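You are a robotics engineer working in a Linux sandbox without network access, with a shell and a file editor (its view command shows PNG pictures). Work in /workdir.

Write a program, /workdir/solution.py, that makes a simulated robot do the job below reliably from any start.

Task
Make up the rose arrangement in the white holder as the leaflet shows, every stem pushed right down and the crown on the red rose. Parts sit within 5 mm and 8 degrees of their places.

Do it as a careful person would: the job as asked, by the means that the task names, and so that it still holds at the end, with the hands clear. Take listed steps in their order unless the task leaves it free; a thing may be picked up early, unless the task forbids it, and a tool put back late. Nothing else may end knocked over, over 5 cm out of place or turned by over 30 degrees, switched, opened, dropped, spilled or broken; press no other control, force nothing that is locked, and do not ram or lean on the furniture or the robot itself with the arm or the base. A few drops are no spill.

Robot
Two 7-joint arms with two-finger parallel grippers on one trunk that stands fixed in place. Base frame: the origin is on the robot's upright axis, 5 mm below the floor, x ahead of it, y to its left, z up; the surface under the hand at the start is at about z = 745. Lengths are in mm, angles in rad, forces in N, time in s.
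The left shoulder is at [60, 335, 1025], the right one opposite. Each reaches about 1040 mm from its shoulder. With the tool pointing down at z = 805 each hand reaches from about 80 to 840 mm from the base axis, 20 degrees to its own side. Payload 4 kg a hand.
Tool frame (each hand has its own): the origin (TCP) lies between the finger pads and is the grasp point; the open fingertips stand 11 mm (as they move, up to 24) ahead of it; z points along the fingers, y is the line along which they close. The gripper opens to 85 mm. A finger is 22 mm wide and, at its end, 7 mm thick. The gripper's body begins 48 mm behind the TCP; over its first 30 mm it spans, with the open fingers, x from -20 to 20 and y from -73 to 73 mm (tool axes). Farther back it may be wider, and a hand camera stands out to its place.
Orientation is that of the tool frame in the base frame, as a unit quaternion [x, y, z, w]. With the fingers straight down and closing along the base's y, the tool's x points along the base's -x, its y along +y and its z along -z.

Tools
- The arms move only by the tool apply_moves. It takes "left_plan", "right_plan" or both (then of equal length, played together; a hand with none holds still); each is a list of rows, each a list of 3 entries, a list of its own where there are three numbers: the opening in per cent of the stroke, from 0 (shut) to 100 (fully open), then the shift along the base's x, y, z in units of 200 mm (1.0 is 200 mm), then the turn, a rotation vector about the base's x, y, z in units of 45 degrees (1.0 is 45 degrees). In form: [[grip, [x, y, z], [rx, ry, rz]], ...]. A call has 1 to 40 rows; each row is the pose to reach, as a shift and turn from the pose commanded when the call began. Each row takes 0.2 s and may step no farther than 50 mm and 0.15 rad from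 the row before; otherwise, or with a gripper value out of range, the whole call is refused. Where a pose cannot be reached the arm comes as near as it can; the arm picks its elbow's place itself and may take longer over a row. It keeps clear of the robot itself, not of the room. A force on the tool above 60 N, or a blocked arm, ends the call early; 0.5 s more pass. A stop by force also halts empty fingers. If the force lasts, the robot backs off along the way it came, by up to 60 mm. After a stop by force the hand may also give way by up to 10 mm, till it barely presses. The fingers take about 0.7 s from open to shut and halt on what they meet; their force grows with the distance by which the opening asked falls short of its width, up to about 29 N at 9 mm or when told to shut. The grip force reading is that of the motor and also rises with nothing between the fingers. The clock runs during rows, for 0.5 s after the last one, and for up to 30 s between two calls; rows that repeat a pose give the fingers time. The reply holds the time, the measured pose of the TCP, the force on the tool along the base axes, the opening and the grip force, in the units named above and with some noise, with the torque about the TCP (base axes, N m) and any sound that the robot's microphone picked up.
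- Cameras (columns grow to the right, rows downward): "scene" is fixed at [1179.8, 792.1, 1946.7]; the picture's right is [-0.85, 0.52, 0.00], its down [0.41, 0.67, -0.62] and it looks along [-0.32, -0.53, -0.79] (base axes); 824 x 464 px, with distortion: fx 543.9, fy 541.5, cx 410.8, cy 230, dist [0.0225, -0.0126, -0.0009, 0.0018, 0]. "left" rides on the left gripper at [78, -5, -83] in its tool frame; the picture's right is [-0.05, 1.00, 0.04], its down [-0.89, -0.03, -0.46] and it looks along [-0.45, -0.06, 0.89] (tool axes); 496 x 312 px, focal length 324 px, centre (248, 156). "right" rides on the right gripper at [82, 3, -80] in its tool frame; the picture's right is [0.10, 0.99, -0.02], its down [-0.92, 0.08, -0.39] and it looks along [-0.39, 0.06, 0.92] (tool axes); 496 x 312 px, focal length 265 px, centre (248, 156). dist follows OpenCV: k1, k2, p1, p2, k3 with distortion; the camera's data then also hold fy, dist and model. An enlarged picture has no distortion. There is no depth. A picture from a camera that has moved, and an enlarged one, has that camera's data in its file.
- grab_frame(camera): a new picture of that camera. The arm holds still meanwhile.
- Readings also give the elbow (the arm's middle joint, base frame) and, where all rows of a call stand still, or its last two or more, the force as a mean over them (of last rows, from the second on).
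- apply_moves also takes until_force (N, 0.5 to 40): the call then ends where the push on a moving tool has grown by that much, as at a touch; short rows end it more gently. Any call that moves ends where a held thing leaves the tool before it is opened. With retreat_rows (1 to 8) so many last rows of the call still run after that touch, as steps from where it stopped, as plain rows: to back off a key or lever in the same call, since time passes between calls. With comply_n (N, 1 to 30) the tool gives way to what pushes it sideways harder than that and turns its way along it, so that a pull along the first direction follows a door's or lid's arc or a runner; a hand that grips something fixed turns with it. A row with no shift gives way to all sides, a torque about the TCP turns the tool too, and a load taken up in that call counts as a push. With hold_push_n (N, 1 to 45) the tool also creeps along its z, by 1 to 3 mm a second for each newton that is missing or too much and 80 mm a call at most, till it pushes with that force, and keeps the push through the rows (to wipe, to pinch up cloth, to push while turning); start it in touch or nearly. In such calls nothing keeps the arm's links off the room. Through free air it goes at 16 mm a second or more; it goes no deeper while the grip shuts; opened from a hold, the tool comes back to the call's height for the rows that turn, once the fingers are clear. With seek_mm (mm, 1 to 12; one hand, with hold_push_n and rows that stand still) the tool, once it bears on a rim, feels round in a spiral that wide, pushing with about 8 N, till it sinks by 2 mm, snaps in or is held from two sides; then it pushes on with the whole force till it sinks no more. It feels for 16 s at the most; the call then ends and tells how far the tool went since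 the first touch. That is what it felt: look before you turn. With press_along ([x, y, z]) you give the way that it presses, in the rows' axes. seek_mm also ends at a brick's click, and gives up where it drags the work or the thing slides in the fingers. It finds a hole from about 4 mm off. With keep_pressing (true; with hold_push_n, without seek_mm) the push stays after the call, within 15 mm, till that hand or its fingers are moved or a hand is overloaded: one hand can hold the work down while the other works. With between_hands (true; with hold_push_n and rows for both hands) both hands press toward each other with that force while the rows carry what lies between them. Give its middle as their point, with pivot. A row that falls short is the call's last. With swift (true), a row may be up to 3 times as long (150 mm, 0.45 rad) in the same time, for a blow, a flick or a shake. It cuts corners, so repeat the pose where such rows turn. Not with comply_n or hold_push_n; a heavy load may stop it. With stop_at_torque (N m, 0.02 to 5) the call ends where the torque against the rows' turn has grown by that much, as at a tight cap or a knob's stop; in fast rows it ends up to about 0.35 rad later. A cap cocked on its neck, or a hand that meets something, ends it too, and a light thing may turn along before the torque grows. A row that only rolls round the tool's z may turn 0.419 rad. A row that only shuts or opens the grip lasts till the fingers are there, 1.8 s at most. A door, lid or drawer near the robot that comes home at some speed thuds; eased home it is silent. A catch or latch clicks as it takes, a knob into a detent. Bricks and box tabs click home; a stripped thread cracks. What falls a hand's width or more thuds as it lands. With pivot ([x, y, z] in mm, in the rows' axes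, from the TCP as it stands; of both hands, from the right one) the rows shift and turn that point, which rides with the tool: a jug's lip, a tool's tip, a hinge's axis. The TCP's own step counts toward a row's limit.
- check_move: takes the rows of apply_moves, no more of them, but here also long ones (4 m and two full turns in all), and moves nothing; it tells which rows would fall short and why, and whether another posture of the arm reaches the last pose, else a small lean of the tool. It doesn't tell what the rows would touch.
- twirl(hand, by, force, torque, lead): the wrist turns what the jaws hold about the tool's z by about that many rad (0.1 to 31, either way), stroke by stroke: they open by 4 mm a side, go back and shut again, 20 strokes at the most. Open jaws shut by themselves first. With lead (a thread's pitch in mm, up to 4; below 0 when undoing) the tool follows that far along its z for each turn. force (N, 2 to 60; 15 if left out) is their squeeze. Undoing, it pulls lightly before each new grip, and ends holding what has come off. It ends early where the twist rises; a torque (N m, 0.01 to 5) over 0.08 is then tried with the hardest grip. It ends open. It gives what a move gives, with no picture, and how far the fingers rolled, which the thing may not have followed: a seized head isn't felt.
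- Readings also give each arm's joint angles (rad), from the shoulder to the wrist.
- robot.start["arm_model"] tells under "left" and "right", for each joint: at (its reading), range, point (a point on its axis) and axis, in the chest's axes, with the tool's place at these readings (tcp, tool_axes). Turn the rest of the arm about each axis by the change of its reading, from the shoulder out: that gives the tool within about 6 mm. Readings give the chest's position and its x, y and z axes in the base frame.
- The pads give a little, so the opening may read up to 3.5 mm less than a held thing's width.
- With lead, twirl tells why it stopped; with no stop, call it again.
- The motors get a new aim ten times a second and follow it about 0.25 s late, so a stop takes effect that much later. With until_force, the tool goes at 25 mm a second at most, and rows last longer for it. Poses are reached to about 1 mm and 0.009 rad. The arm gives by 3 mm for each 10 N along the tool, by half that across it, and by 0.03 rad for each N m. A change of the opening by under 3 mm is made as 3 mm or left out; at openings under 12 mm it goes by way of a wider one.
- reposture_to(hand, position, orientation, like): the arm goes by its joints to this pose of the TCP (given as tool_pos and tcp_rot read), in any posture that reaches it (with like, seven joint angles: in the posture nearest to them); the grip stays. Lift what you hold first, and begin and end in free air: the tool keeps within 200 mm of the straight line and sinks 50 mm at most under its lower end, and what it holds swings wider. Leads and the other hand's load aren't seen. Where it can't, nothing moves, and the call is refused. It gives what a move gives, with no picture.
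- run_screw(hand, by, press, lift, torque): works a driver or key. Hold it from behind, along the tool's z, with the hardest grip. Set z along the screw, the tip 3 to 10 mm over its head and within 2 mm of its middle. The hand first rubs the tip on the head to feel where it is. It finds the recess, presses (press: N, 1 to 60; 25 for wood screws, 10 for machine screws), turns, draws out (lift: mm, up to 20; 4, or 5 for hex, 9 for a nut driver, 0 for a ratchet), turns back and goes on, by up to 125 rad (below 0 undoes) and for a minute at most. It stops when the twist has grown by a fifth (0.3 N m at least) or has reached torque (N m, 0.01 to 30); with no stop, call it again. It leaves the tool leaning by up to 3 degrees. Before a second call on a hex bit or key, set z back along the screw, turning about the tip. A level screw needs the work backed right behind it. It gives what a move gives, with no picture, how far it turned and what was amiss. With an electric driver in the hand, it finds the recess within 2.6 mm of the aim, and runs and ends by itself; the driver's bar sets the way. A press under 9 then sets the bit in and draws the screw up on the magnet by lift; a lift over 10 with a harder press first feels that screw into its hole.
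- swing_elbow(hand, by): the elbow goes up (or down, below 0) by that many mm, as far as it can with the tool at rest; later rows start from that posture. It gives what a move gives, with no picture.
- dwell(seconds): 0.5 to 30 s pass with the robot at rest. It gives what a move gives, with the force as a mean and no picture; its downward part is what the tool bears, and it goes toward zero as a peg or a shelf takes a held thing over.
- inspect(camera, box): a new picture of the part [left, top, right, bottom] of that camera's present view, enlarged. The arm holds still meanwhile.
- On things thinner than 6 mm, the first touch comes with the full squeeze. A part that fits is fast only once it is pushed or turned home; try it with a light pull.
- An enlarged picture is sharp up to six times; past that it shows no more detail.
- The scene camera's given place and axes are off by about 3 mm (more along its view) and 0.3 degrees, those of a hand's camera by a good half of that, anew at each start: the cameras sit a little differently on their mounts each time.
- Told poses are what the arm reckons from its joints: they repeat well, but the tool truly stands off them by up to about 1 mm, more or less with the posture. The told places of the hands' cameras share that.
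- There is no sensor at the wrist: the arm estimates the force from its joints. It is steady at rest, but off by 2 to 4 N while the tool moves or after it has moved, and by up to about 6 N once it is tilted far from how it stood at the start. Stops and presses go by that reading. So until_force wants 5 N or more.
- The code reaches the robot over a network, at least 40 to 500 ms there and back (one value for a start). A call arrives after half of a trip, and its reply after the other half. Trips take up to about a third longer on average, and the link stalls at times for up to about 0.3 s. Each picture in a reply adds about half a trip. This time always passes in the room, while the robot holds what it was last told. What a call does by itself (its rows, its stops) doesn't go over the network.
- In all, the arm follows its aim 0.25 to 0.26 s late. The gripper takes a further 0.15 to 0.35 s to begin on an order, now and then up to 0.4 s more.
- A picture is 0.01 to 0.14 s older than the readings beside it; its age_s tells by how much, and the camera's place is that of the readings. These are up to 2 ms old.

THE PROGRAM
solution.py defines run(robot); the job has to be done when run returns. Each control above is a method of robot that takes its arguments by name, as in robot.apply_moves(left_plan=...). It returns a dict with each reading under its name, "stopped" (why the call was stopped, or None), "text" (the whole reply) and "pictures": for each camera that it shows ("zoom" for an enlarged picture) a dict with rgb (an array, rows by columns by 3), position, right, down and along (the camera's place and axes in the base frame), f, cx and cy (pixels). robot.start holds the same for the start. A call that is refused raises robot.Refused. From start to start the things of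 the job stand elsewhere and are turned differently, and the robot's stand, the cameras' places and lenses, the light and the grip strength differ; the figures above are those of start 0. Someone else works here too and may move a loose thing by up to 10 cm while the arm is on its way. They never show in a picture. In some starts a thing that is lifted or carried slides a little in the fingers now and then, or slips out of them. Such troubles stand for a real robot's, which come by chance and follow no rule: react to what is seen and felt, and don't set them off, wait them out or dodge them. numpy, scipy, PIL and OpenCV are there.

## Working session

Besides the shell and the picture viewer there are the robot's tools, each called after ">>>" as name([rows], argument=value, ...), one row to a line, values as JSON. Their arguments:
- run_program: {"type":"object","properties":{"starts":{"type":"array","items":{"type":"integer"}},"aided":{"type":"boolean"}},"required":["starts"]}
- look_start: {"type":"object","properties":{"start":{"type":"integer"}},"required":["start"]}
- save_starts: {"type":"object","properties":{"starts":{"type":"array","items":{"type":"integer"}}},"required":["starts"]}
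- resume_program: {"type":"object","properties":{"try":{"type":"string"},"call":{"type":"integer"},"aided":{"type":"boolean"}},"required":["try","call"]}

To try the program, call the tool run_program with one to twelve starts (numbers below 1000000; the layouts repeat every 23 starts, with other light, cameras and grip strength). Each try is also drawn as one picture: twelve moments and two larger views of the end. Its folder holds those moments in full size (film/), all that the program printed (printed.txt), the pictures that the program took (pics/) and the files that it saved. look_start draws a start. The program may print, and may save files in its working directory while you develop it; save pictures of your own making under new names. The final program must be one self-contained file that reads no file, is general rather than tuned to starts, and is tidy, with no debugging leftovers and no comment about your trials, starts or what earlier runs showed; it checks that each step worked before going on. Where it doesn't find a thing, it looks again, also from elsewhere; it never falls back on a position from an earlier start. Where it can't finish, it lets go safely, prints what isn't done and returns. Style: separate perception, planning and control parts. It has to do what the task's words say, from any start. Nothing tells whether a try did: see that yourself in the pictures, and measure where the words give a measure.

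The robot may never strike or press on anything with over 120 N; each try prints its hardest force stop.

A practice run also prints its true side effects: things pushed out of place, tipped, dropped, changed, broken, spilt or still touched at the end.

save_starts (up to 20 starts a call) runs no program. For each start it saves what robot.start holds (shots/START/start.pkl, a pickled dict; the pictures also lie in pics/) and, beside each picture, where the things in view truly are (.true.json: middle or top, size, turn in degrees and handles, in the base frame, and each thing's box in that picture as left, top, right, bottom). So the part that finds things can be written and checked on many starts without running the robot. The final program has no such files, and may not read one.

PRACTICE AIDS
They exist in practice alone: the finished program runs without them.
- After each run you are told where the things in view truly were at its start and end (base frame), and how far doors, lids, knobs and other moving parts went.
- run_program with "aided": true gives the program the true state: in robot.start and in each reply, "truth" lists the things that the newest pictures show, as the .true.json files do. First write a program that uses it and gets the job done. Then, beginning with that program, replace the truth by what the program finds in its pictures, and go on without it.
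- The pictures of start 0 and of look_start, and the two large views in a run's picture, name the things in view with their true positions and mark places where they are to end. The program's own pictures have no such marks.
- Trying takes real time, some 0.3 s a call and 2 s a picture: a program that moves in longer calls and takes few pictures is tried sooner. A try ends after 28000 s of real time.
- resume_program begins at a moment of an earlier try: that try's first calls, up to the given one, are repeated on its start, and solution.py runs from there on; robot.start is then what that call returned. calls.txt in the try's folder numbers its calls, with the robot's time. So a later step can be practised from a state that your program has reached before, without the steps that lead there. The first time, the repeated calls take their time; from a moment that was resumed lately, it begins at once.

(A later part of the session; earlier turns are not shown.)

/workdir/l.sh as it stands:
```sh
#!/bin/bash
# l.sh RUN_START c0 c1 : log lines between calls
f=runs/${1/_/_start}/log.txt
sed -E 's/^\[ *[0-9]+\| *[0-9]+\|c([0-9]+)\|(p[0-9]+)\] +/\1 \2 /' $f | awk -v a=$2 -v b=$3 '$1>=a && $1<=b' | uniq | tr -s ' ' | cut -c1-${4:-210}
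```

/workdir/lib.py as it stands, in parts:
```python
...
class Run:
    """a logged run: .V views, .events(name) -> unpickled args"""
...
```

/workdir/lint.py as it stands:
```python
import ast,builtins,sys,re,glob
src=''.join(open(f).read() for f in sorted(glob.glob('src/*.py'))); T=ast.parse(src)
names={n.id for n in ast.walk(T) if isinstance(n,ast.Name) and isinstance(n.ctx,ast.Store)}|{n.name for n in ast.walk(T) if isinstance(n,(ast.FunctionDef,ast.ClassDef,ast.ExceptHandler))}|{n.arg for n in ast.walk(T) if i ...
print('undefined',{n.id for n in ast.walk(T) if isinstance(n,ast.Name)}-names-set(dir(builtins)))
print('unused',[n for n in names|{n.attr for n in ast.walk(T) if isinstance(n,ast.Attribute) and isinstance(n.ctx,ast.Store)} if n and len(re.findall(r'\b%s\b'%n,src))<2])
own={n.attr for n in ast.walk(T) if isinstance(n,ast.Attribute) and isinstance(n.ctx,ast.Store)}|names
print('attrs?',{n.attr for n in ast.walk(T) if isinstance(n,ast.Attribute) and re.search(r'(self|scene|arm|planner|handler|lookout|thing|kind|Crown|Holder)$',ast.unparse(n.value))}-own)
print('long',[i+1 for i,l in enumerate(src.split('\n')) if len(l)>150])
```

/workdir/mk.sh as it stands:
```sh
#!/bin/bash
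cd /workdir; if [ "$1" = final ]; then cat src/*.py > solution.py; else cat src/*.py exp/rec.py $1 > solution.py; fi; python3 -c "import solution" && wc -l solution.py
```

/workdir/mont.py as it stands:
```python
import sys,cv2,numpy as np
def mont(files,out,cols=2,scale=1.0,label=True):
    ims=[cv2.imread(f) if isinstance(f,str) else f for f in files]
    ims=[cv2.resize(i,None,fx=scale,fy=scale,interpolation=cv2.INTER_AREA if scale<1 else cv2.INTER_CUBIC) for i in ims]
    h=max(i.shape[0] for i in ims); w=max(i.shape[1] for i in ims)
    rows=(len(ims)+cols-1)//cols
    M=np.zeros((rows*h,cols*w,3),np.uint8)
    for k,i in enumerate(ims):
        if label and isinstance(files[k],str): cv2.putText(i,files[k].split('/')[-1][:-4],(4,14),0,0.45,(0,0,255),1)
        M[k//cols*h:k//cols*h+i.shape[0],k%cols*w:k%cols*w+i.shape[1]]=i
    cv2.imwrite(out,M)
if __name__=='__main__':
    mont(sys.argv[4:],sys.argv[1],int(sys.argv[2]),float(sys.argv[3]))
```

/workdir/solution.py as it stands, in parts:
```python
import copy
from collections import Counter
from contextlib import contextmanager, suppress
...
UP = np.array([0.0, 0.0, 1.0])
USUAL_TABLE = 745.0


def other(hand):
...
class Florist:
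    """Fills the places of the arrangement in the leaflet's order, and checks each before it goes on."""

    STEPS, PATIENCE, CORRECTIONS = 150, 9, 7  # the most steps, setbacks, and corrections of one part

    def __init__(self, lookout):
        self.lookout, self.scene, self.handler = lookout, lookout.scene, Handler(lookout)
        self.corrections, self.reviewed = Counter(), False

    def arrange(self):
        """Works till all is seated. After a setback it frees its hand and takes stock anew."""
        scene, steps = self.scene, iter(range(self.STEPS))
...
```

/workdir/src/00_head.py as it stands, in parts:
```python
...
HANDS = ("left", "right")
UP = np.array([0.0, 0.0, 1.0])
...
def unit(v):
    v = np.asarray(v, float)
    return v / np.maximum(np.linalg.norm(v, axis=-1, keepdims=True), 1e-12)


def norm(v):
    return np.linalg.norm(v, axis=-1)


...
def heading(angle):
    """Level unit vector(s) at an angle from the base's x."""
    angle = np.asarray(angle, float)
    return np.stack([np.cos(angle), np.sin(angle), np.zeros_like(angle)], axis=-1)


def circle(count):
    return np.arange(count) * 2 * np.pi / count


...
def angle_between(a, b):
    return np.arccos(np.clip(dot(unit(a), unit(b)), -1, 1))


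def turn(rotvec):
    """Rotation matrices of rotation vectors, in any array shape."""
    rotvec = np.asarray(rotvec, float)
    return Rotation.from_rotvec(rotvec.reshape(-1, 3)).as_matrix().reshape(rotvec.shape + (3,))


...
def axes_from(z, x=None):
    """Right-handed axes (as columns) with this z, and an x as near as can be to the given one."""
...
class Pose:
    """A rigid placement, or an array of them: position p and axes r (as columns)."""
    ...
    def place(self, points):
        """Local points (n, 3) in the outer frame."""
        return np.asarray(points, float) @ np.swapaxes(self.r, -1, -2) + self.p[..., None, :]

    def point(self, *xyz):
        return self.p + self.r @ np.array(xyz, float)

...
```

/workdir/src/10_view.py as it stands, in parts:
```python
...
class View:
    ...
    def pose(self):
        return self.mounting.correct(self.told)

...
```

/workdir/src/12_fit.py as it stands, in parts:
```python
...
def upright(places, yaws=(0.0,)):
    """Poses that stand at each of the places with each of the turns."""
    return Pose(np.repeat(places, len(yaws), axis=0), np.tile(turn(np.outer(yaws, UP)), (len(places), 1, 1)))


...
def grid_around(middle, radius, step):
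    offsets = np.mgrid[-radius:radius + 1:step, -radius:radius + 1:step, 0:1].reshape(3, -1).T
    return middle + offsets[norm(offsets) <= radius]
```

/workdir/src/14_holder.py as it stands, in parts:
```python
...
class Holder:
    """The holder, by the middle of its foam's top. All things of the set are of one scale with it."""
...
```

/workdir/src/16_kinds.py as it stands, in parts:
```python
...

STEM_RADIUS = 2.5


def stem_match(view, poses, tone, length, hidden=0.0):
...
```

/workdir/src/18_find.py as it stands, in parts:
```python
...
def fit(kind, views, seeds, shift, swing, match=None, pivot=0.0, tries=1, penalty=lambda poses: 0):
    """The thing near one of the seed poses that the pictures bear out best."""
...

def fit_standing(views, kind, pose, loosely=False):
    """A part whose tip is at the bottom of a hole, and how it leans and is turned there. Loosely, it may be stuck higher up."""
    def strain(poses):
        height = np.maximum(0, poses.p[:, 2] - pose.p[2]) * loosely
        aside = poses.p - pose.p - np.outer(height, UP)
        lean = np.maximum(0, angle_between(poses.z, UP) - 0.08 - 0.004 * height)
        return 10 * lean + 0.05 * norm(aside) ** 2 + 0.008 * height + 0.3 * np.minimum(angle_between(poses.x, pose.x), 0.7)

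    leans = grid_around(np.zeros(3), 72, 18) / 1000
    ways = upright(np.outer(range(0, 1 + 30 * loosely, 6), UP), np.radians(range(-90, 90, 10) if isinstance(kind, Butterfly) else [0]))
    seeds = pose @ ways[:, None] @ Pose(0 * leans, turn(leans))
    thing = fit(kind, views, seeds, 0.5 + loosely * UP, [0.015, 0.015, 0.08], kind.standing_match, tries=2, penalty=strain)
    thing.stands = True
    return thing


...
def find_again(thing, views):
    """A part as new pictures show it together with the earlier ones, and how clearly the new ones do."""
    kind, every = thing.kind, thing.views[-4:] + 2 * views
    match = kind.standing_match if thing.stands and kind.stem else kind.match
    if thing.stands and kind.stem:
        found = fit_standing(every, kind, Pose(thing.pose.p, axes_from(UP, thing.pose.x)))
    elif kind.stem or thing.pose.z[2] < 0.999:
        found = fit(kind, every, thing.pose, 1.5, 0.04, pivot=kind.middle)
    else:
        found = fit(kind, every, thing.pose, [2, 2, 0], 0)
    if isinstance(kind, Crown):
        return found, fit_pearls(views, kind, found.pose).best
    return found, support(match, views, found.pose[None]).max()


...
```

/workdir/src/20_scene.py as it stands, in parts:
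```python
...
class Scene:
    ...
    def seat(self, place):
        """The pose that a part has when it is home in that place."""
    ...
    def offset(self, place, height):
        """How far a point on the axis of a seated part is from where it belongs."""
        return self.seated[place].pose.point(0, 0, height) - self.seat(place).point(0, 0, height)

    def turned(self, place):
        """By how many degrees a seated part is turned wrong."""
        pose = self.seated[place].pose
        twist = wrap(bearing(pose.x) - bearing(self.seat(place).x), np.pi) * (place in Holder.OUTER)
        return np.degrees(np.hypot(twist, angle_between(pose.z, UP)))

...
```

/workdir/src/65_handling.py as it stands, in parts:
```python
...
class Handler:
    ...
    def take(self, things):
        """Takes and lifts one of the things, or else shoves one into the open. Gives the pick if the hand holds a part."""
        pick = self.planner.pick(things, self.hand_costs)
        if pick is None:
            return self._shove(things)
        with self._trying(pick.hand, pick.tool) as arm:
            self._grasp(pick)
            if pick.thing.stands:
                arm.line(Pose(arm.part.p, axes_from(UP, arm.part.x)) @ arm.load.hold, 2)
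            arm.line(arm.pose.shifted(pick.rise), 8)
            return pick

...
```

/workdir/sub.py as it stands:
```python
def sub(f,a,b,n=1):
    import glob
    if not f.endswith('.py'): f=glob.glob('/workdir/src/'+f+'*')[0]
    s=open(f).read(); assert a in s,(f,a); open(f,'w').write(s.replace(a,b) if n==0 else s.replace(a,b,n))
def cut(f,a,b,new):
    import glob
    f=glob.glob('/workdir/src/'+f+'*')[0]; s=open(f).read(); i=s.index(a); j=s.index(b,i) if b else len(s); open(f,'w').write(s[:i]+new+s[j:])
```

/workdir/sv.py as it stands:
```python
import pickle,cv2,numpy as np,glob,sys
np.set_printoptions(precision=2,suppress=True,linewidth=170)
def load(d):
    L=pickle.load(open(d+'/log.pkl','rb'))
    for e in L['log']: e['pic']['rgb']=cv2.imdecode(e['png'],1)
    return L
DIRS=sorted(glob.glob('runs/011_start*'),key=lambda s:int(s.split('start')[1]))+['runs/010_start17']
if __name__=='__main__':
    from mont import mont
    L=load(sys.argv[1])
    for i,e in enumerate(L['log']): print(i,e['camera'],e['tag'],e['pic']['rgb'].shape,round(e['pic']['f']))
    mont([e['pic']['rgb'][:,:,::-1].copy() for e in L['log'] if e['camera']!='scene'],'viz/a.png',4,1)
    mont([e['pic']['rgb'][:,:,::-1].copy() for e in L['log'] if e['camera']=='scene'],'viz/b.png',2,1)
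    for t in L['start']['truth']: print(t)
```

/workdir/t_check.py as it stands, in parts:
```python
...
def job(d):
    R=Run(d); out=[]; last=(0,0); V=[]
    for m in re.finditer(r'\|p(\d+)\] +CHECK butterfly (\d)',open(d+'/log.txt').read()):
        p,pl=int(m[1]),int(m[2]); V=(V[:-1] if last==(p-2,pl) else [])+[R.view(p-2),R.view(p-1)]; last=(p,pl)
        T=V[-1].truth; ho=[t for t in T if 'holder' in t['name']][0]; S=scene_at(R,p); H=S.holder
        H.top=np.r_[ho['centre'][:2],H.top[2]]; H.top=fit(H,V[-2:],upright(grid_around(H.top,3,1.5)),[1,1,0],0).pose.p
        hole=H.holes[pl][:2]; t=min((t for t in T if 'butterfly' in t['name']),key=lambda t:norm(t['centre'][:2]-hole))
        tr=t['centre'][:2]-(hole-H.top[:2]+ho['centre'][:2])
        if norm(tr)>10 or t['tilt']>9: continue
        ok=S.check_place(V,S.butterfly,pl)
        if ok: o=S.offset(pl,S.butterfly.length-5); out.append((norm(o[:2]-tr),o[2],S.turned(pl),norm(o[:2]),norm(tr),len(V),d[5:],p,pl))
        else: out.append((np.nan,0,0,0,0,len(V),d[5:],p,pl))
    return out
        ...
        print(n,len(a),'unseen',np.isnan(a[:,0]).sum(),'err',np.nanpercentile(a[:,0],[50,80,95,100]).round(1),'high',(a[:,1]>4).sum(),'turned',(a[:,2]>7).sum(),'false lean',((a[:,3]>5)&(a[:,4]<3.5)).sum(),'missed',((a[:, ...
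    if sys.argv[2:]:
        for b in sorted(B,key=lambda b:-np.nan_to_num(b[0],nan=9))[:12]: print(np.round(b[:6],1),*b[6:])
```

```bash
cd /workdir && cat > st.py <<'EOF'
from lib import *
R=Run(sys.argv[1]); a,b=int(sys.argv[2]),int(sys.argv[3])
for c in R.L['calls']:
    if not a<=c['c']<=b or 'straighten' not in c['by'] and '_arrange' not in c['by'][:4] or c['n']!='apply_moves' or 'travel' in c['by']: continue
    T=c['truth']; ho=[t for t in T or [] if 'holder' in t['name']]
    if not ho: continue
    ho=ho[0]; H=Holder(np.array([*ho['centre'][:2],ho['foot_top_z'][1]],float)); H.scale=ho['size'][0]/180; H.yaw=np.radians(ho['yaw']); now={}
    for t in T:
        if 'butterfly' in t['name']:
            e=t['centre']-H.holes[7:]; j=norm(e).argmin(); r=unit(H.holes[7+j]-H.top); now[7+j]='(%4.1f %4.1f t%d)'%(e[j]@r,e[j]@np.cross(UP,r),t['tilt'])
    h=[h for h in HANDS if h+'_tool_pos' in c['rd']]; h=min(h,key=lambda h:norm(np.array(c['rd'][h+'_tool_pos'])-H.top)); p=np.array(c['rd'][h+'_tool_pos']); j=norm(p-H.holes[7:]).argmin(); r=unit(H.holes[7+j]-H.top); Rm=Rotation.from_quat(c['rd'][h+'_tcp_rot']).as_matrix()
    print(c['c'],'%-18s'%'/'.join(c['by'][:2]),h[0],7+j,ho['centre'][:2],ho['tilt'],*[now.get(k) for k in (7,8,9)],'tool r%.1f t%.1f z%.1f lean %.0f %.1f'%((p-H.holes[7+j])@r,(p-H.holes[7+j])@np.cross(UP,r),p[2]-H.top[2],np.degrees(np.arcsin(Rm[:,2]@np.cross(UP,r))),np.degrees(np.arcsin(Rm[2,1]))),'w',c['rd'][h+'_width'])
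EOF
grep "STRAIGHTEN\|TIP" runs/026_start111/log.txt | cut -c1-50 | sed -n 5,14p; python3 st.py 026_111 800 960
```

```text
[1745|1773|c868|p239] STRAIGHTEN 8
[1776|1814|c888|p244] TIP 7
[1807|1859|c908|p249] STRAIGHTEN 7
[1843|1902|c932|p258] STRAIGHTEN 9
[1879|1953|c959|p265] STRAIGHTEN 8
[1917|2000|c980|p270] STRAIGHTEN 8
[1948|2041|c1001|p275] STRAIGHTEN 8
[1982|2082|c1021|p280] STRAIGHTEN 8
[2016|2126|c1042|p285] STRAIGHTEN 8
[2047|2165|c1062|p290] STRAIGHTEN 8
869 grip/_reach_for    l 9 [655.0, 93.0] 0 (-4.9  3.6 t3) ( 0.8  0.7 t0) (-2.9  3.4 t3) tool r69.7 t12.7 z206.4 lean -3 -29.2 w 23.5
873 line/_reach_for    l 9 [655.0, 93.0] 0 (-4.9  3.6 t3) ( 0.8  0.7 t0) (-2.9  3.4 t3) tool r-3.9 t-4.4 z129.5 lean 8 -1.5 w 23.5
875 push/_reach_for    l 9 [655.0, 93.0] 0 (-4.9  3.6 t3) ( 0.8  0.7 t0) (-2.9  3.4 t3) tool r-3.5 t0.6 z87.0 lean 8 -1.6 w 23.5
876 grip/_grasp        l 9 [655.0, 93.0] 0 (-4.9  3.6 t3) ( 0.8  0.7 t0) (-4.3  3.3 t3) tool r-3.7 t0.8 z87.1 lean 8 -1.5 w 5.3
878 push/straighten    l 9 [655.0, 93.0] 0 (-4.9  3.6 t3) ( 0.8  0.7 t0) (-1.2 -2.2 t1) tool r-1.7 t-5.5 z88.3 lean 10 -0.7 w 5.3
879 grip/_release      l 9 [655.0, 93.0] 0 (-4.9  3.6 t3) ( 0.8  0.7 t0) (-1.2 -2.2 t1) tool r-1.2 t-5.4 z87.9 lean 10 -0.7 w 7.9
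880 grip/let_go        l 9 [655.0, 93.0] 0 (-4.9  3.6 t3) ( 0.8  0.7 t0) (-1.2 -2.2 t1) tool r-1.2 t-5.4 z88.0 lean 10 -0.7 w 16.8
881 line/let_go        l 9 [655.0, 93.0] 0 (-4.9  3.6 t3) ( 0.8  0.7 t0) (-1.2 -2.2 t1) tool r-2.4 t-15.7 z147.5 lean 10 -0.7 w 16.8
889 grip/_reach_for    l 9 [655.0, 93.0] 0 (-4.9  3.6 t3) ( 0.8  0.7 t0) (-1.2 -2.2 t1) tool r-7.2 t12.8 z191.1 lean -3 -14.9 w 22.8
893 line/_reach_for    l 8 [655.0, 93.0] 0 (-4.9  3.6 t3) ( 0.8  0.7 t0) (-1.2 -2.2 t1) tool r1.4 t10.6 z129.5 lean -11 -0.1 w 22.8
895 push/_reach_for    l 8 [655.0, 93.0] 0 (-4.9  3.6 t3) ( 0.8  0.7 t0) (-1.2 -2.2 t1) tool r1.0 t2.2 z86.5 lean -10 -0.1 w 22.8
896 grip/_grasp        l 8 [655.0, 93.0] 0 (-4.9  3.6 t3) ( 0.8  0.7 t1) (-1.2 -2.2 t1) tool r1.1 t2.3 z86.4 lean -10 -0.6 w 5.3
898 push/_arrange      l 8 [655.0, 93.0] 0 (-4.9  3.6 t3) (-1.1  6.3 t4) (-1.2 -2.2 t1) tool r-0.4 t8.9 z87.5 lean -14 0.3 w 5.3
899 grip/_release      l 8 [655.0, 93.0] 0 (-4.9  3.6 t3) (-1.1  6.3 t4) (-5.6  0.4 t4) tool r-0.3 t8.8 z87.6 lean -14 0.3 w 7.9
900 grip/let_go        l 8 [655.0, 93.0] 0 (-4.9  3.6 t3) (-1.1  6.3 t4) (-5.6  0.4 t4) tool r-0.3 t8.8 z87.6 lean -14 0.3 w 16.8
901 line/let_go        l 8 [655.0, 93.0] 0 (-4.9  3.6 t3) (-1.1  6.3 t4) (-5.6  0.4 t4) tool r-0.9 t22.8 z145.8 lean -14 0.3 w 16.8
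909 grip/_reach_for    l 8 [655.0, 93.0] 0 (-4.9  3.6 t3) (-1.1  6.3 t4) (-5.6  0.4 t4) tool r22.8 t80.0 z208.2 lean -26 -27.9 w 22.8
912 line/_reach_for    l 8 [655.0, 93.0] 0 (-4.9  3.6 t3) (-1.1  6.3 t4) (-5.6  0.4 t4) tool r-1.4 t19.5 z128.8 lean -13 0.5 w 22.8
914 push/_reach_for    l 8 [655.0, 93.0] 0 (-4.9  3.6 t3) (-1.1  6.3 t4) (-5.6  0.4 t4) tool r-0.9 t9.2 z86.8 lean -13 0.6 w 22.8
915 grip/_grasp        l 8 [655.0, 93.0] 0 (-4.9  3.6 t3) (-1.1  6.3 t4) (-5.6  0.4 t4) tool r-1.0 t9.2 z86.9 lean -13 0.6 w 5.3
917 push/straighten    l 8 [655.0, 93.0] 0 (-4.9  3.6 t3) ( 0.6 -0.2 t1) (-5.6  0.4 t4) tool r1.1 t1.8 z87.9 lean -10 -0.3 w 5.3
918 grip/_release      l 8 [655.0, 93.0] 0 (-4.9  3.6 t3) ( 0.4 -1.2 t1) (-5.6  0.4 t4) tool r1.0 t2.0 z88.2 lean -10 -0.2 w 7.9
919 grip/let_go        l 8 [655.0, 93.0] 0 (-4.9  3.6 t3) ( 0.4 -1.2 t1) (-5.6  0.4 t4) tool r1.0 t2.0 z88.2 lean -10 -0.2 w 16.8
920 line/let_go        l 8 [655.0, 93.0] 0 (-4.9  3.6 t3) ( 0.4 -1.2 t1) (-5.6  0.4 t4) tool r1.1 t12.1 z148.4 lean -10 -0.3 w 16.8
935 grip/_reach_for    l 8 [655.0, 93.0] 0 (-4.9  3.6 t3) ( 0.4 -1.2 t1) (-5.6  0.4 t4) tool r588.1 t299.5 z292.9 lean -0 0.1 w 16.8
941 line/_reach_for    r 7 [655.0, 93.0] 0 (-4.9  3.6 t3) ( 0.4 -1.2 t1) (-5.6  0.4 t4) tool r-8.4 t-21.8 z123.9 lean 28 -2.6 w 22.8
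943 push/_reach_for    r 7 [655.0, 93.0] 0 (-4.9  3.6 t3) ( 0.4 -1.2 t1) (-5.6  0.4 t4) tool r-5.7 t-2.2 z85.4 lean 28 -2.1 w 22.8
944 grip/_grasp        r 7 [655.0, 93.0] 0 (-4.9  3.6 t4) ( 1.4 -1.4 t1) (-5.6  0.4 t4) tool r-5.6 t-2.5 z85.6 lean 28 -2.1 w 5.3
946 push/straighten    r 7 [655.0, 93.0] 0 (-1.4 -0.5 t1) ( 1.4 -1.4 t1) (-5.6  0.4 t4) tool r-0.7 t-7.1 z86.6 lean 30 -0.2 w 5.3
947 grip/_release      r 7 [655.0, 93.0] 0 (-2.1 -1.8 t1) ( 1.4 -1.4 t1) (-5.6  0.4 t4) tool r-0.7 t-7.1 z86.5 lean 30 -0.2 w 7.9
948 grip/let_go        r 7 [655.0, 93.0] 0 (-2.1 -1.8 t1) ( 1.4 -1.4 t1) (-5.6  0.4 t4) tool r-0.7 t-7.1 z86.5 lean 30 -0.2 w 16.8
949 line/let_go        r 7 [655.0, 93.0] 0 (-2.1 -1.8 t1) ( 1.4 -1.4 t1) (-5.6  0.4 t4) tool r-1.0 t-37.2 z138.7 lean 30 -0.2 w 16.8
```

```bash
cd /workdir && python3 st.py 026_111 960 1080 | grep -v "grip/_reach\|line/"; ./l.sh 026_111 975 1000 | head -20
```

```text
967 push/_reach_for    l 9 [655.0, 93.0] 0 (-2.1 -1.8 t1) ( 1.4 -1.4 t1) (-5.6  0.4 t4) tool r-6.3 t-1.2 z87.0 lean 9 -3.0 w 22.8
968 grip/_grasp        l 9 [655.0, 93.0] 0 (-1.1 -1.5 t1) ( 1.4 -1.4 t1) (-5.6  0.4 t4) tool r-6.5 t-1.2 z87.3 lean 9 -3.0 w 5.3
970 push/straighten    l 9 [655.0, 93.0] 0 (-1.1 -1.5 t1) ( 1.4 -1.4 t1) (-0.4 -2.8 t1) tool r-0.4 t-4.5 z87.6 lean 11 -0.6 w 5.3
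971 grip/_release      l 9 [655.0, 93.0] 0 (-1.1 -1.5 t1) ( 1.4 -1.4 t1) (-1.9 -1.5 t2) tool r-0.3 t-4.4 z87.7 lean 11 -0.6 w 7.9
972 grip/let_go        l 9 [655.0, 93.0] 0 (-1.1 -1.5 t1) ( 1.4 -1.4 t1) (-5.5 -1.0 t4) tool r-0.3 t-4.4 z87.7 lean 11 -0.6 w 16.8
988 push/_reach_for    l 9 [655.0, 93.0] 0 (-1.1 -1.5 t1) ( 1.4 -1.4 t1) (-5.3 -3.8 t4) tool r-5.2 t-6.6 z87.0 lean 11 -2.9 w 22.8
989 grip/_grasp        l 9 [655.0, 93.0] 0 (-1.1 -1.5 t1) ( 1.4 -1.4 t1) (-5.3 -3.8 t3) tool r-5.3 t-6.6 z87.1 lean 11 -2.9 w 5.3
991 push/straighten    l 9 [655.0, 93.0] 0 (-1.1 -1.5 t1) ( 1.4 -1.4 t1) ( 0.2 -2.1 t1) tool r0.3 t-4.4 z88.5 lean 11 -0.6 w 5.3
992 grip/_release      l 9 [655.0, 93.0] 0 (-1.1 -1.5 t1) ( 1.4 -1.4 t1) (-0.6 -0.0 t1) tool r0.2 t-4.6 z88.4 lean 11 -0.6 w 7.9
993 grip/let_go        l 9 [655.0, 93.0] 0 (-1.1 -1.5 t1) ( 1.4 -1.4 t1) (-5.6  0.4 t3) tool r0.2 t-4.6 z88.3 lean 11 -0.6 w 16.8
1008 push/_reach_for    l 9 [655.0, 93.0] 0 (-1.1 -1.5 t1) ( 1.4 -1.4 t1) (-6.0 -4.5 t4) tool r-7.2 t-7.7 z86.0 lean 12 -2.9 w 22.8
1009 grip/_grasp        l 9 [655.0, 93.0] 0 (-1.1 -1.5 t1) ( 1.4 -1.4 t1) (-7.4 -4.6 t5) tool r-7.3 t-7.4 z86.3 lean 12 -2.9 w 5.3
1011 push/straighten    l 9 [655.0, 93.0] 0 (-1.1 -1.5 t1) ( 0.4 -1.2 t1) (-0.5 -1.4 t1) tool r-0.9 t-4.1 z87.1 lean 10 -0.6 w 5.3
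1012 grip/_release      l 9 [655.0, 93.0] 0 (-1.1 -1.5 t1) ( 0.4 -1.2 t1) (-1.9 -1.5 t2) tool r-0.6 t-4.1 z88.0 lean 11 -0.2 w 7.9
1013 grip/let_go        l 9 [655.0, 93.0] 0 (-1.1 -1.5 t1) ( 0.4 -1.2 t1) (-4.5 -5.9 t4) tool r-0.6 t-4.1 z87.9 lean 11 -0.2 w 16.8
1028 push/_reach_for    l 9 [655.0, 93.0] 0 (-1.1 -1.5 t1) ( 0.4 -1.2 t1) (-4.5 -5.9 t4) tool r-5.7 t-9.0 z86.4 lean 13 -2.5 w 22.8
1029 grip/_grasp        l 9 [655.0, 93.0] 0 (-1.1 -1.5 t1) ( 0.4 -1.2 t1) (-5.9 -6.0 t5) tool r-5.7 t-9.0 z86.2 lean 13 -2.5 w 5.3
1031 push/straighten    l 9 [655.0, 93.0] 0 (-1.1 -1.5 t1) ( 0.4 -1.2 t1) (-1.2 -2.2 t2) tool r-0.8 t-4.8 z87.4 lean 11 -0.5 w 5.3
1032 grip/_release      l 9 [655.0, 93.0] 0 (-1.1 -1.5 t1) ( 0.4 -1.2 t1) (-2.6 -2.2 t2) tool r-0.8 t-4.6 z87.7 lean 11 -0.5 w 7.9
1033 grip/let_go        l 9 [655.0, 93.0] 0 (-1.1 -1.5 t1) ( 0.4 -1.2 t1) (-3.0 -7.2 t4) tool r-0.8 t-4.6 z87.9 lean 11 -0.5 w 16.8
1049 push/_reach_for    l 9 [655.0, 93.0] 0 (-1.1 -1.5 t1) ( 0.4 -1.2 t1) (-3.0 -7.2 t4) tool r-3.8 t-10.3 z87.7 lean 13 -1.7 w 22.8
1050 grip/_grasp        l 9 [655.0, 93.0] 0 (-1.1 -1.5 t1) ( 0.4 -1.2 t1) (-3.0 -7.2 t4) tool r-3.3 t-9.4 z88.1 lean 13 -1.7 w 5.3
1052 push/straighten    l 9 [655.0, 93.0] 0 (-1.1 -1.5 t1) ( 0.4 -1.2 t1) ( 0.2 -2.1 t1) tool r0.2 t-4.1 z89.5 lean 10 -0.3 w 5.3
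1053 grip/_release      l 9 [655.0, 93.0] 0 (-1.1 -1.5 t1) ( 0.4 -1.2 t1) (-1.8 -4.3 t3) tool r-0.3 t-4.3 z89.0 lean 10 -0.3 w 7.9
1054 grip/let_go        l 9 [655.0, 93.0] 0 (-1.1 -1.5 t1) ( 0.4 -1.2 t1) (-1.6 -7.2 t4) tool r-0.3 t-4.3 z89.0 lean 10 -0.3 w 16.8
1069 push/_reach_for    l 9 [655.0, 93.0] 0 (-1.1 -1.5 t1) ( 0.4 -1.2 t1) (-1.6 -7.2 t4) tool r-1.3 t-9.9 z86.7 lean 13 -1.1 w 22.8
1070 grip/_grasp        l 9 [655.0, 93.0] 0 (-1.1 -1.5 t1) ( 0.4 -1.2 t1) (-1.6 -7.2 t4) tool r-2.0 t-9.8 z87.5 lean 13 -1.1 w 5.3
1072 push/straighten    l 9 [655.0, 93.0] 0 (-1.1 -1.5 t1) ( 0.4 -1.2 t1) (-0.5 -1.4 t1) tool r-0.6 t-4.1 z88.5 lean 11 -0.4 w 5.3
1073 grip/_release      l 9 [655.0, 93.0] 0 (-1.1 -1.5 t1) ( 0.4 -1.2 t1) (-1.3  0.7 t1) tool r0.1 t-2.9 z88.2 lean 11 -0.4 w 7.9
1074 grip/let_go        l 9 [655.0, 93.0] 0 (-1.1 -1.5 t1) ( 0.4 -1.2 t1) (-1.3  0.7 t1) tool r0.1 t-2.9 z88.3 lean 11 -0.4 w 16.8
977 p268 holder True [654.4 94.3 841. ] 11.7 ([655.0, 93.0], -108.0)
977 p268 CHECK butterfly 8 True but^(606,55,917 t3|61/50) leaning flaws -0.0 6.8 4.0 ERR [-1. -1.1 -1.1] tilt 3.3/4 yaw 1 | seat ERR [-2.3 -4.8 -1.2] tilt 0.0/4 yaw -1
980 p270 holder True [654.6 94.1 841. ] 11.7 ([655.0, 93.0], -108.0)
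980 p270 CHECK butterfly 8 True but^(606,54,917 t3|74/60) leaning flaws -0.4 6.3 3.7 ERR [-0.8 -1.6 -1.5] tilt 3.0/4 yaw 1 | seat ERR [-2.1 -5. -1.2] tilt 0.0/4 yaw -1
980 p270 STRAIGHTEN 8
980 p270 PICK left but^(606,54,917 t3|74/60) cost 24.3 lean 10 w23 direct False
985 p271 again but^(606,53,917 t2|74/72) 0.72 moved [-0.1 -1.2 0.2] ERR [-0.8 -2.3 -1.4] tilt 2.5/4 yaw 0
989 p271 shut 5.3
991 p271 push left 0.6 F [-0.6 1.1 -1.8] w 5.3
998 p273 holder True [654.3 94.4 841. ] 11.7 ([655.0, 93.0], -108.0)
998 p273 CHECK butterfly 8 True but^(605,56,917 t3|61/49) leaning flaws -0.1 7.6 4.0 ERR [-1.3 -1.4 -1.2] tilt 3.6/4 yaw 1 | seat ERR [-2.4 -5.7 -1.2] tilt 0.0/4 yaw -0
```

```bash
cd /workdir && python3 - <<'EOF'
from sub import *
sub('t_check.py',"if ok: o=S.offset(pl,S.butterfly.length-5); out.append((norm(o[:2]-tr),o[2],S.turned(pl),norm(o[:2]),norm(tr),len(V),d[5:],p,pl))","""if ok:
            k=S.butterfly; f=S.seated[pl].pose; pts=f.place(np.vstack([k.corners+[0,2,0],k.corners-[0,2,0],2.5*heading(circle(8))])); o=(pts.min(0)+pts.max(0))/2-S.seat(pl).point(0,0,k.length/2)
            out.append((norm(o[:2]-tr),o[2],S.turned(pl),norm(S.offset(pl,k.middle)[:2]),norm(tr),len(V),d[5:],p,pl,np.degrees(angle_between(f.z,UP)),t['tilt']))""")
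sub('t_check.py',"len(V),d[5:],p,pl))\n    return","len(V),d[5:],p,pl,0,0))\n    return")
sub('t_check.py',"    if sys.argv[2:]:","    t=np.array([b[-2:] for b in B]); print([(k,(t[:,1]==k).sum(),t[t[:,1]==k,0].mean().round(2),t[t[:,1]==k,0].std().round(2)) for k in range(6)])\n    if sys.argv[2:]:")
EOF
python3 t_check.py '02[56]' 2>&1 | sed 's/np.[a-z0-9]*//g' | head; python3 - <<'EOF'
import os; os.chdir('/workdir')
from sub import *
cut('18','def fit_standing','    thing.stands = True','''def righted(pose):
    """A stem that leans from wall to wall of its hole, stood upright in the middle."""
    return Pose(pose.point(0, 0, HALF_HOLE) - HALF_HOLE * UP, axes_from(UP, pose.x))


def fit_standing(views, kind, pose, loosely=False):
    """A part whose tip is at the bottom of a hole, and how it leans and is turned there. Loosely, it may be stuck higher up."""
    def strain(poses):
        height = np.maximum(0, poses.p[:, 2] - pose.p[2]) * loosely
        aside = righted(poses).p - pose.p - np.outer(height, UP)
        lean = np.maximum(0, angle_between(poses.z, UP) - 0.085 - 0.004 * height)
        return 10 * lean + 0.05 * norm(aside) ** 2 + 0.008 * height + 0.3 * np.minimum(angle_between(poses.x, pose.x), 0.7)

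    leans = turn(grid_around(np.zeros(3), 80, 20) / 1000)
    ways = upright(np.outer(range(0, 1 + 30 * loosely, 6), UP), np.radians(range(-90, 90, 10) if isinstance(kind, Butterfly) else [0]))
    seeds = pose @ ways[:, None] @ Pose(HALF_HOLE * (UP - leans[..., 2]), leans)
    thing = fit(kind, views, seeds, 0.5 + loosely * UP, [0.015, 0.015, 0.08], kind.standing_match, HALF_HOLE, 2, strain)
''')
sub('18','Pose(thing.pose.p, axes_from(UP, thing.pose.x))','righted(thing.pose)')
sub('65','Pose(arm.part.p, axes_from(UP, arm.part.x))','righted(arm.part)')
sub('16','STEM_RADIUS = 2.5\n','STEM_RADIUS = 2.5\nHALF_HOLE = 19.0  # about half the depth of the holes that the stems stand in\n')
EOF
python3 t_check.py '02[56]' 2>&1 | sed 's/np.[a-z0-9]*//g' | head
```

```text
2 325 unseen 1 err [1.2 2.  2.7 4.9] high 0 turned 1 false lean 0 missed 2 of 85
3 93 unseen 0 err [1.4 2.  3.2 5.1] high 0 turned 1 false lean 0 missed 1 of 67
[(0, (99), (0.56), (0.3)), (1, (131), (0.81), (0.4)), (2, (8), (1.71), (0.43)), (3, (36), (2.62), (0.32)), (4, (120), (3.42), (0.36)), (5, (24), (3.93), (0.31))]
2 325 unseen 0 err [1.2 2.  2.8 5. ] high 0 turned 1 false lean 0 missed 2 of 85
3 93 unseen 0 err [1.5 2.2 3.1 4.7] high 1 turned 1 false lean 0 missed 1 of 67
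[(0, (98), (0.67), (0.35)), (1, (131), (0.95), (0.46)), (2, (9), (2.05), (0.47)), (3, (36), (3.07), (0.38)), (4, (120), (4.01), (0.4)), (5, (24), (4.59), (0.28))]
```

```bash
cd /workdir && cat src/40_kin.py src/44_route.py src/46_viewpoints.py; ls exp
```

```text
# ---------------------------------------------------------------- Planning: the arms' reach and routes

def fingertip_reach(opening):
    """How far the fingertips stand ahead of the TCP."""
    return np.sqrt(57.5 ** 2 - (opening / 2 - 5.7) ** 2) - 33


def hand_balls(opening):
    """The gripper, its camera and the wrist as balls in the tool frame."""
    tip, face = fingertip_reach(opening), opening / 2
    knuckle, outer = np.array([face + 7.5, tip - 44.5]), np.array([face + 25.5, tip - 51])
    crank = np.array([56 + 0.08 * opening, -63 - 0.28 * opening])
    finger = [(x, face + 3.7, z, 4.2) for x in (-7.5, 0, 7.5) for z in np.linspace(tip - 3.5, tip - 35, 6)]
    finger += [(x, *yz, 7) for x in (-7, 7) for yz in [(face + 11, tip - 37), (face + 18, tip - 45)]]
    finger += [(x, *yz, 7.5) for x in (-7, 7) for yz in np.linspace(outer, crank, 4)]
    finger += [(x, *yz, 7) for x in (-13, 0, 13) for yz in np.linspace(knuckle, [13, -77], 5)[:-1]]
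    body = [(0, y, z, 17) for y, z in ((0, -64), (-22, -78), (22, -78), (0, -90))]
    body += [(22 * np.cos(a), 22 * np.sin(a), -112, 17) for a in np.arange(6) * np.pi / 3]
    body += [(0, 0, z, r) for z, r in ((-140, 41), (-180, 41), (-220, 43), (-265, 48), (-310, 55))]
    body += [(-45, y, z, 15) for y in (-8, 8) for z in (-93, -111)]
    body += [(82, 0, -97, 22), (55, 0, -110, 11)]
    body += [(x, y, -149, 16) for x in (48, 68) for y in (-35, -12, 12, 35)]
    return np.vstack([finger, np.multiply(finger, [1, -1, 1, 1]), np.add(body, [0, 0, 0, 5])])


class Kinematics:
    """One arm as a ball shoulder, a hinged elbow and a ball wrist."""

    SWIVELS = np.radians([0, -20, 20, -40, 40, -60, 60, -80, 80])
    COLUMN = 290  # the height of the column under each shoulder
    TRUNK = [Rod(np.array(a, float), np.array(b, float), radius) for a, b, radius in (
        ((-65, 0, 700), (-65, 0, 1600), 45), ((-10, -70, 1620), (-10, 70, 1620), 150), ((10, -420, 660), (10, 420, 660), 150))]

    def __init__(self, model, chest):
        points = np.array(model["point"] + [model["tcp"]], float)
        axes = unit(np.array(model["axis"], float))
        tool = np.array(model["tool_axes"], float).T
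        for j, reading in enumerate(model["at"]):
            back = turn(-reading * axes[j])
            points[j + 1:] = (points[j + 1:] - points[j]) @ back.T + points[j]
            axes[j + 1:] = axes[j + 1:] @ back.T
            tool = back @ tool
        frame = axes_from(points[7] - points[5], np.cross(axes[1], points[7] - points[5]))
        self.signs = np.sign([axes[j] @ frame[:, 2 - j % 2] for j in range(7)])
        heights = (points - points[0]) @ frame[:, 2]
        self.upper, self.fore, self.hand = np.diff(heights[[1, 3, 5, 7]])
        self.shoulder = chest.point(*(points[0] + heights[1] * frame[:, 2]))
        self.frame = chest.r @ frame
        self.tool = frame.T @ tool
        self.limits = np.array(model["range"], float)
        self.side, opposite = np.sign(self.shoulder[1]), self.shoulder * [1, -1, 1]
        self.body = self.TRUNK + [Rod(opposite - self.COLUMN * UP, opposite + self.upper * UP, 75)]

    @staticmethod
    def _euler(r):
        """z-y-z angles of rotation matrices, the middle one positive."""
        first = np.arctan2(r[..., 1, 2], r[..., 0, 2])
        last = np.arctan2(r[..., 2, 1], -r[..., 2, 0])
        return first, np.arccos(np.clip(r[..., 2, 2], -1, 1)), last

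    def forward(self, joints):
        """Tool pose, elbow and wrist for joint angles (..., 7)."""
        angles = np.asarray(joints, float) * self.signs
        r, frames = self.frame, []
        for j in range(7):
            r = r @ turn(angles[..., j, None] * np.eye(3)[2 - j % 2])
            frames.append(r)
        elbow = self.shoulder + self.upper * frames[1][..., 2]
        wrist = elbow + self.fore * frames[3][..., 2]
        return Pose(wrist + self.hand * r[..., 2], r @ self.tool), elbow, wrist

    def postures(self, pose):
        """Joint angles (..., swivel, 7) for tool poses, and how awkward each is (inf: out of range)."""
        flange = pose.r @ self.tool.T
        span = pose.p - self.hand * flange[..., 2] - self.shoulder
        length = norm(span)[..., None]
        line = unit(span)[..., None, :]
        top = unit(across(UP, line))
        out = np.cos(self.SWIVELS)[:, None] * top + np.sin(self.SWIVELS)[:, None] * np.cross(top, line)
        lift = np.arccos(np.clip((self.upper ** 2 + length ** 2 - self.fore ** 2) / (2 * self.upper * length), -1, 1))
        bend = np.arccos(np.clip((length ** 2 - self.upper ** 2 - self.fore ** 2) / (2 * self.upper * self.fore), -1, 1))
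        hinge = np.cross(out, line)

        def link(angle):
            z = np.cos(angle)[..., None] * line + np.sin(angle)[..., None] * out
            return np.stack([np.cross(hinge, z), hinge, z], axis=-1)

        shoulder = self._euler(self.frame.T @ link(lift))
        wrist = self._euler(np.swapaxes(link(lift - bend), -1, -2) @ flange[..., None, :, :])
        behind = np.abs(shoulder[2]) > np.pi / 2 + 0.4
        shoulder = (wrap(shoulder[0] + np.pi * behind), np.where(behind, -1, 1) * shoulder[1],
                    wrap(shoulder[2] + np.pi * behind))
        joints = np.stack([*shoulder, bend + 0 * wrist[0], *wrist], axis=-1) * self.signs
        room = np.minimum(joints - self.limits[:, 0], self.limits[:, 1] - joints)
        room[..., 3] = np.minimum(room[..., 3], joints[..., 3] - 0.25)
        room[..., 5] = np.minimum(room[..., 5], np.abs(joints[..., 5]) - 0.1)
        inward = np.maximum(0, -self.side * self.SWIVELS)
        cost = 0.5 * self.SWIVELS ** 2 + inward ** 2 + 6 * np.sum(np.maximum(0, 0.5 - room) ** 2, axis=-1)
        elbow = self.shoulder + self.upper * link(lift)[..., 2]
        return joints, np.where((room.min(axis=-1) > 0.1) & (norm(elbow[..., :2]) > 170), cost, np.inf)

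    def solids(self, joints, spare):
        """The arm in a posture as an obstacle."""
        tool, elbow, wrist = self.forward(joints)
        rods = [(self.shoulder, elbow, 48), (elbow, wrist, 45), (wrist, tool.point(0, 0, -110), 45),
                (tool.point(0, -50, -60), tool.point(0, 50, -60), 20), (tool.point(0, -20, -10), tool.point(0, 20, -10), 22),
                (tool.point(62, 0, -150), tool.point(80, 0, -97), 32)]
        return [Rod(a, b, radius + spare) for a, b, radius in rods]

    def forearm_gap(self, joints, solids, floor):
        _, elbow, wrist = self.forward(joints)
        balls = np.array([(0, 0, z, 55) for z in np.linspace(0, self.fore, 6)])
        return clearance(Pose(wrist, axes_from(elbow - wrist)), balls, solids + self.body, floor)

    def gap(self, joints, balls, solids, floor):
        """How far the arm, with balls that ride on its tool, keeps from the solids, the floor and the robot itself."""
        tool, elbow, _ = self.forward(joints)
        upper_arm = np.array([(0, 0, z, 55) for z in np.linspace(0, self.upper - 100, 5)])
        column = Rod(self.shoulder, self.shoulder - self.COLUMN * UP, 60)
        folded = segment_distance(tool.place(balls[:, :3]), self.shoulder, elbow[..., None, :]) - balls[:, 3] - 60
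        return np.min([clearance(tool, balls, solids + self.body + [column], floor), folded.min(axis=-1),
                       clearance(Pose(elbow, axes_from(self.shoulder - elbow)), upper_arm, solids + self.body, -np.inf),
                       self.forearm_gap(joints, solids, floor)], axis=0)


class Router:
    """Finds ways for an arm, with balls that ride on its tool, round solids and over a floor."""

    LEVERS = np.array([750, 750, 550, 550, 300, 320, 120])  # about how far the hand goes for each radian of a joint
    random = np.random.default_rng(0)

    def __init__(self, kinematics, balls, solids, floor):
        self.kinematics, self.balls, self.solids, self.floor = kinematics, balls, solids, floor

    def gaps(self, postures):
        return self.kinematics.gap(postures, self.balls, self.solids, self.floor)

    def open_air(self, pose, joints):
        """The nearest pose with room all round to which the hand can draw back in a straight line, and its posture."""
        ways = unit([UP, UP - pose.z, 0.1 * UP - pose.z, UP + 0.6 * unit(across(self.kinematics.shoulder - pose.p, UP))])
        lengths = np.arange(0, 241, 12)
        path = pose.shifted(ways[:, None] * lengths[:, None])
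        options, cost = self.kinematics.postures(path)
        changes = options - options[0, 0, norm(options[0, 0] - joints).argmin()]
        cost = np.where(np.abs(changes).max(axis=-1) < 1.5, cost + 3 * norm(changes) ** 2, np.inf)
        in_reach = np.logical_and.accumulate(np.isfinite(cost.min(axis=-1)) | (lengths < 30), axis=1)
        gaps = clearance(path, self.balls, self.solids, -np.inf, 28)
        merit = gaps + clearance(path, self.balls, [], self.floor, 24) + 3 * np.minimum.accumulate(gaps, axis=1) - lengths / 25
        best = np.unravel_index(np.where(in_reach, merit, -np.inf).argmax(), merit.shape)
        return path[best], options[best][cost[best].argmin()] if np.isfinite(cost[best].min()) else joints

    def _effort(self, start, end):
        return norm((end - start) * self.LEVERS)

    def _sweep(self, start, end):
        return np.linspace(start, end, int(self._effort(start, end) / 15) + 3)

    def route(self, start, end):
        """The postures to go through, straight from one to the next, for a short and clear way; or None."""
        nodes, known = np.array([start, end]), {}
        at_ends = self.gaps(nodes) - 1

        def are_clear(postures):
            wanted = np.min(at_ends + self._effort(postures[:, None], nodes[:2]) / 20, axis=1)
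            return self.gaps(postures) > np.minimum(wanted, 22)

        for spread in (0, 0.2, 0.35, 0.5, 0.7, 0.9):
            extra = np.linspace(start, end, 50) + spread * self.random.normal(size=(50, 7))
            extra = np.clip(extra, *(self.kinematics.limits + [0.15, -0.15]).T)
            nodes = np.vstack([nodes, extra[are_clear(extra) & (spread > 0)]])
            lengths = self._effort(nodes[:, None], nodes) + 250
            for edge in (edge for edge, clear in known.items() if not clear):
                lengths[edge] = 0
            for _ in range(120):
                earlier, chain = dijkstra(lengths, indices=0, return_predecessors=True)[1], [1]
                while chain[0] > 0:
                    chain.insert(0, earlier[chain[0]])
                if chain[0] < 0:
                    break
                for edge in zip(chain, chain[1:]):
                    known[edge] = known.get(edge) or are_clear(self._sweep(*nodes[list(edge)])).all()
                    if not known[edge]:
                        lengths[edge] = 0
                        break
                else:
                    return [posture for edge in zip(chain, chain[1:]) for posture in self._legs(*nodes[list(edge)])]

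    def _legs(self, start, end):
        """Cuts a sweep into legs in which the tool neither swings wide nor sags; gives their ends."""
        for count in range(1, 12):
            stops = np.linspace(start, end, count + 1)
            places = self.kinematics.forward(np.linspace(stops[:-1], stops[1:], 9))[0].p
            bulge, sag = norm(places - np.linspace(places[0], places[-1], 9)), places[[0, -1], :, 2].min(axis=0) - places[..., 2]
            if bulge.max() < 130 and sag.max() < 30 and np.abs(end - start).max() < 1.7 * count:
                break
        return stops[1:]


# ---------------------------------------------------------------- Planning: where to look from

def backdrop_is_free(eyes, targets, solids):
    return sight_is_free(targets + 500 * unit(targets - eyes), targets, solids)


def eyes_around(target, distances, elevations):
    """Camera places on shells round a target."""
    azimuth, elevation, distance = np.meshgrid(circle(24), np.radians(elevations), distances)
    ways = heading(azimuth) * np.cos(elevation)[..., None] + np.sin(elevation)[..., None] * UP
    return np.unique((target + distance[..., None] * ways).reshape(-1, 3).round(1), axis=0)


def viewpoints(kinematics, joints, mount, balls, target, eyes, eye_cost, solids, floor, roll=0.0):
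    """Tool poses and postures that aim a hand's camera at the target from one of the eyes, best first."""
    eye_cost = np.where(norm(eyes - kinematics.shoulder) < 900, eye_cost, np.inf)
    usable = cheapest(eye_cost, 200)
    if not len(usable):
        return []
    rolls = turn(np.outer(circle(18), UP)) @ turn([-0.12, 0, 0])
    axes = axes_from(target - eyes[usable])[:, None] @ rolls
    tools = Pose(np.repeat(eyes[usable], len(rolls), axis=0), axes.reshape(-1, 3, 3)) @ mount.inverse()
    options, cost = kinematics.postures(tools)
    cost += 0.15 * norm(options - joints) + (1.0 if roll else 0.04) * (options[..., 6] - roll) ** 2
    order = cheapest(cost.min(axis=1) + np.repeat(eye_cost[usable], len(rolls)), 700)
    postures = options[order, cost[order].argmin(axis=1)]
    if len(order):
        clear = kinematics.gap(postures, balls, solids, floor) > 28
        order, postures = order[clear], postures[clear]
    return [(tools[order[k]], postures[k]) for k in (0, 5, 20, 80, 200) if k < len(order)]


def side_views(target, eye, blockers, backdrop):
    """Eyes round an upright target and their costs, low where they see it well and a quarter turn from another eye."""
    eyes = eyes_around(target, [290, 370, 460], [20, 35, 50])
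    cost = 4 * np.cos(bearing(eyes - target) - bearing(eye - target)) ** 2 + norm(eyes - target) / 200
    return eyes, cost + 8 * ~sight_is_free(eyes, target, blockers) + 2 * ~backdrop_is_free(eyes, target, backdrop)


def resting_poses(kinematics, work, eye):
    """Poses and postures out to an arm's own side, those first that are far from the work and don't hide it from an eye."""
    ways = heading(kinematics.side * np.linspace(0.6, 1.9, 6))
    poses = Pose(kinematics.shoulder + 380 * ways + 110 * UP, axes_from(-UP, ways))
    options, cost = kinematics.postures(poses)
    postures = options[np.arange(len(ways)), cost.argmin(axis=1)]
    arms = [kinematics.solids(posture, 15) for posture in postures]
    cost = [3 * np.mean(~sight_is_free(eye, work, arm)) + 3 * ramp(norm(across(work - place, UP)).min(), 450, 150) + 0.05 * k
            for k, (arm, place) in enumerate(zip(arms, poses.p))]
    return [(poses[k], postures[k]) for k in np.argsort(cost)]


def next_view(scene, views, aimed, focus):
    """The spot of the table that most needs another look, eyes round it, and the cost of each of them."""
    solids = scene.holder.solids() + solids_of(thing for thing in scene.fixtures + scene.loose if not thing.kind.stem)
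    spots = grid_around(scene.foot + 15 * UP, scene.EXTENT, 40)
    spots[distance_to(solids, spots) < 0] += 55 * UP
    spots = spots[distance_to(solids, spots) > 8]
    if scene.block:
        spots = np.vstack([spots] + [scene.block.pose.place(scene.block.kind.bottoms) + height * UP for height in (90, 130)])
    need = 0.03 + ramp(scene.over_table(spots), -190, -60) + (0 if focus is None else 4 * ramp(norm(across(spots - focus, UP)), 170, 70))
    sights = [np.zeros_like(spots)]
    for view in views:
        shown = view.shows(spots, 25) & (view.project(spots)[1] > 0.42)
        shown[shown] = sight_is_free(view.pose.p, spots[shown], solids)
        sights.append(shown[:, None] * unit(view.pose.p - spots))
        need[shown] *= 0.55
    for target in aimed:
        need[norm(spots - target) < 150] *= 0.75
    near = norm(spots[:, None] - spots) < 170
    middle = np.argmax(near @ need)
    wanted = cheapest(-need * near[middle], 30)
    eyes = eyes_around(spots[middle], [400, 470], [48, 60, 72])
    alike = np.max([dot(unit(eyes[:, None] - spots[wanted]), sight[wanted]) for sight in sights], axis=0)
    gains = sight_is_free(eyes[:, None], spots[wanted], solids) * (0.3 + ramp(alike, 1, 0.8))
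    return spots[middle], eyes, norm(across(eyes - spots[middle], UP)) / 300 - 4 * gains @ need[wanted] / need[wanted].sum()
base.py
base2.py
crown_cycle.py
e1.py
e2.py
e3.py
e4.py
e5.py
rec.py
rp.py
tip_cycle.py
```

```bash
cd /workdir && python3 - <<'EOF'
from sub import *
sub('00','import copy\n','''"""Makes up the rose arrangement in the leaflet's order: frill, ring of cream roses, red rose, butterflies, crown.

Perception fits models of the parts to the pictures of all three cameras. Planning chooses viewpoints, grasps and
routes among what perception has found. Control moves the arms, and checks each step by eye and by touch.
Lengths are in mm and angles in rad, in the base frame, unless said otherwise.
"""

import copy
''')
sub('00','''USUAL_TABLE = 745.0

''','''USUAL_TABLE = 745.0  # only to aim the first looks; the true height is measured


# ---------------------------------------------------------------- Geometry
''')
sub('66','150, 9, 7','150, 25, 7')
EOF
./mk.sh final; python3 lint.py; ls runs/026_start110; sed -n 1,32p solution.py
```

```text
2468 solution.py
undefined set()
unused ['__getitem__', '__matmul__']
attrs? set()
long []
calls.txt
film
film.png
log.pkl
log.txt
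pics
printed.txt
solution.py
"""Makes up the rose arrangement in the leaflet's order: frill, ring of cream roses, red rose, butterflies, crown.

Perception fits models of the parts to the pictures of all three cameras. Planning chooses viewpoints, grasps and
routes among what perception has found. Control moves the arms, and checks each step by eye and by touch.
Lengths are in mm and angles in rad, in the base frame, unless said otherwise.
"""

import copy
from collections import Counter
from contextlib import contextmanager, suppress
from dataclasses import dataclass
from functools import cached_property, partial
from itertools import product

import cv2
import numpy as np
from scipy import ndimage
from scipy.optimize import least_squares
from scipy.sparse.csgraph import dijkstra
from scipy.spatial import ConvexHull
from scipy.spatial.transform import Rotation

HANDS = ("left", "right")
UP = np.array([0.0, 0.0, 1.0])
USUAL_TABLE = 745.0  # only to aim the first looks; the true height is measured


# ---------------------------------------------------------------- Geometry

def other(hand):
    return HANDS[hand == HANDS[0]]
```

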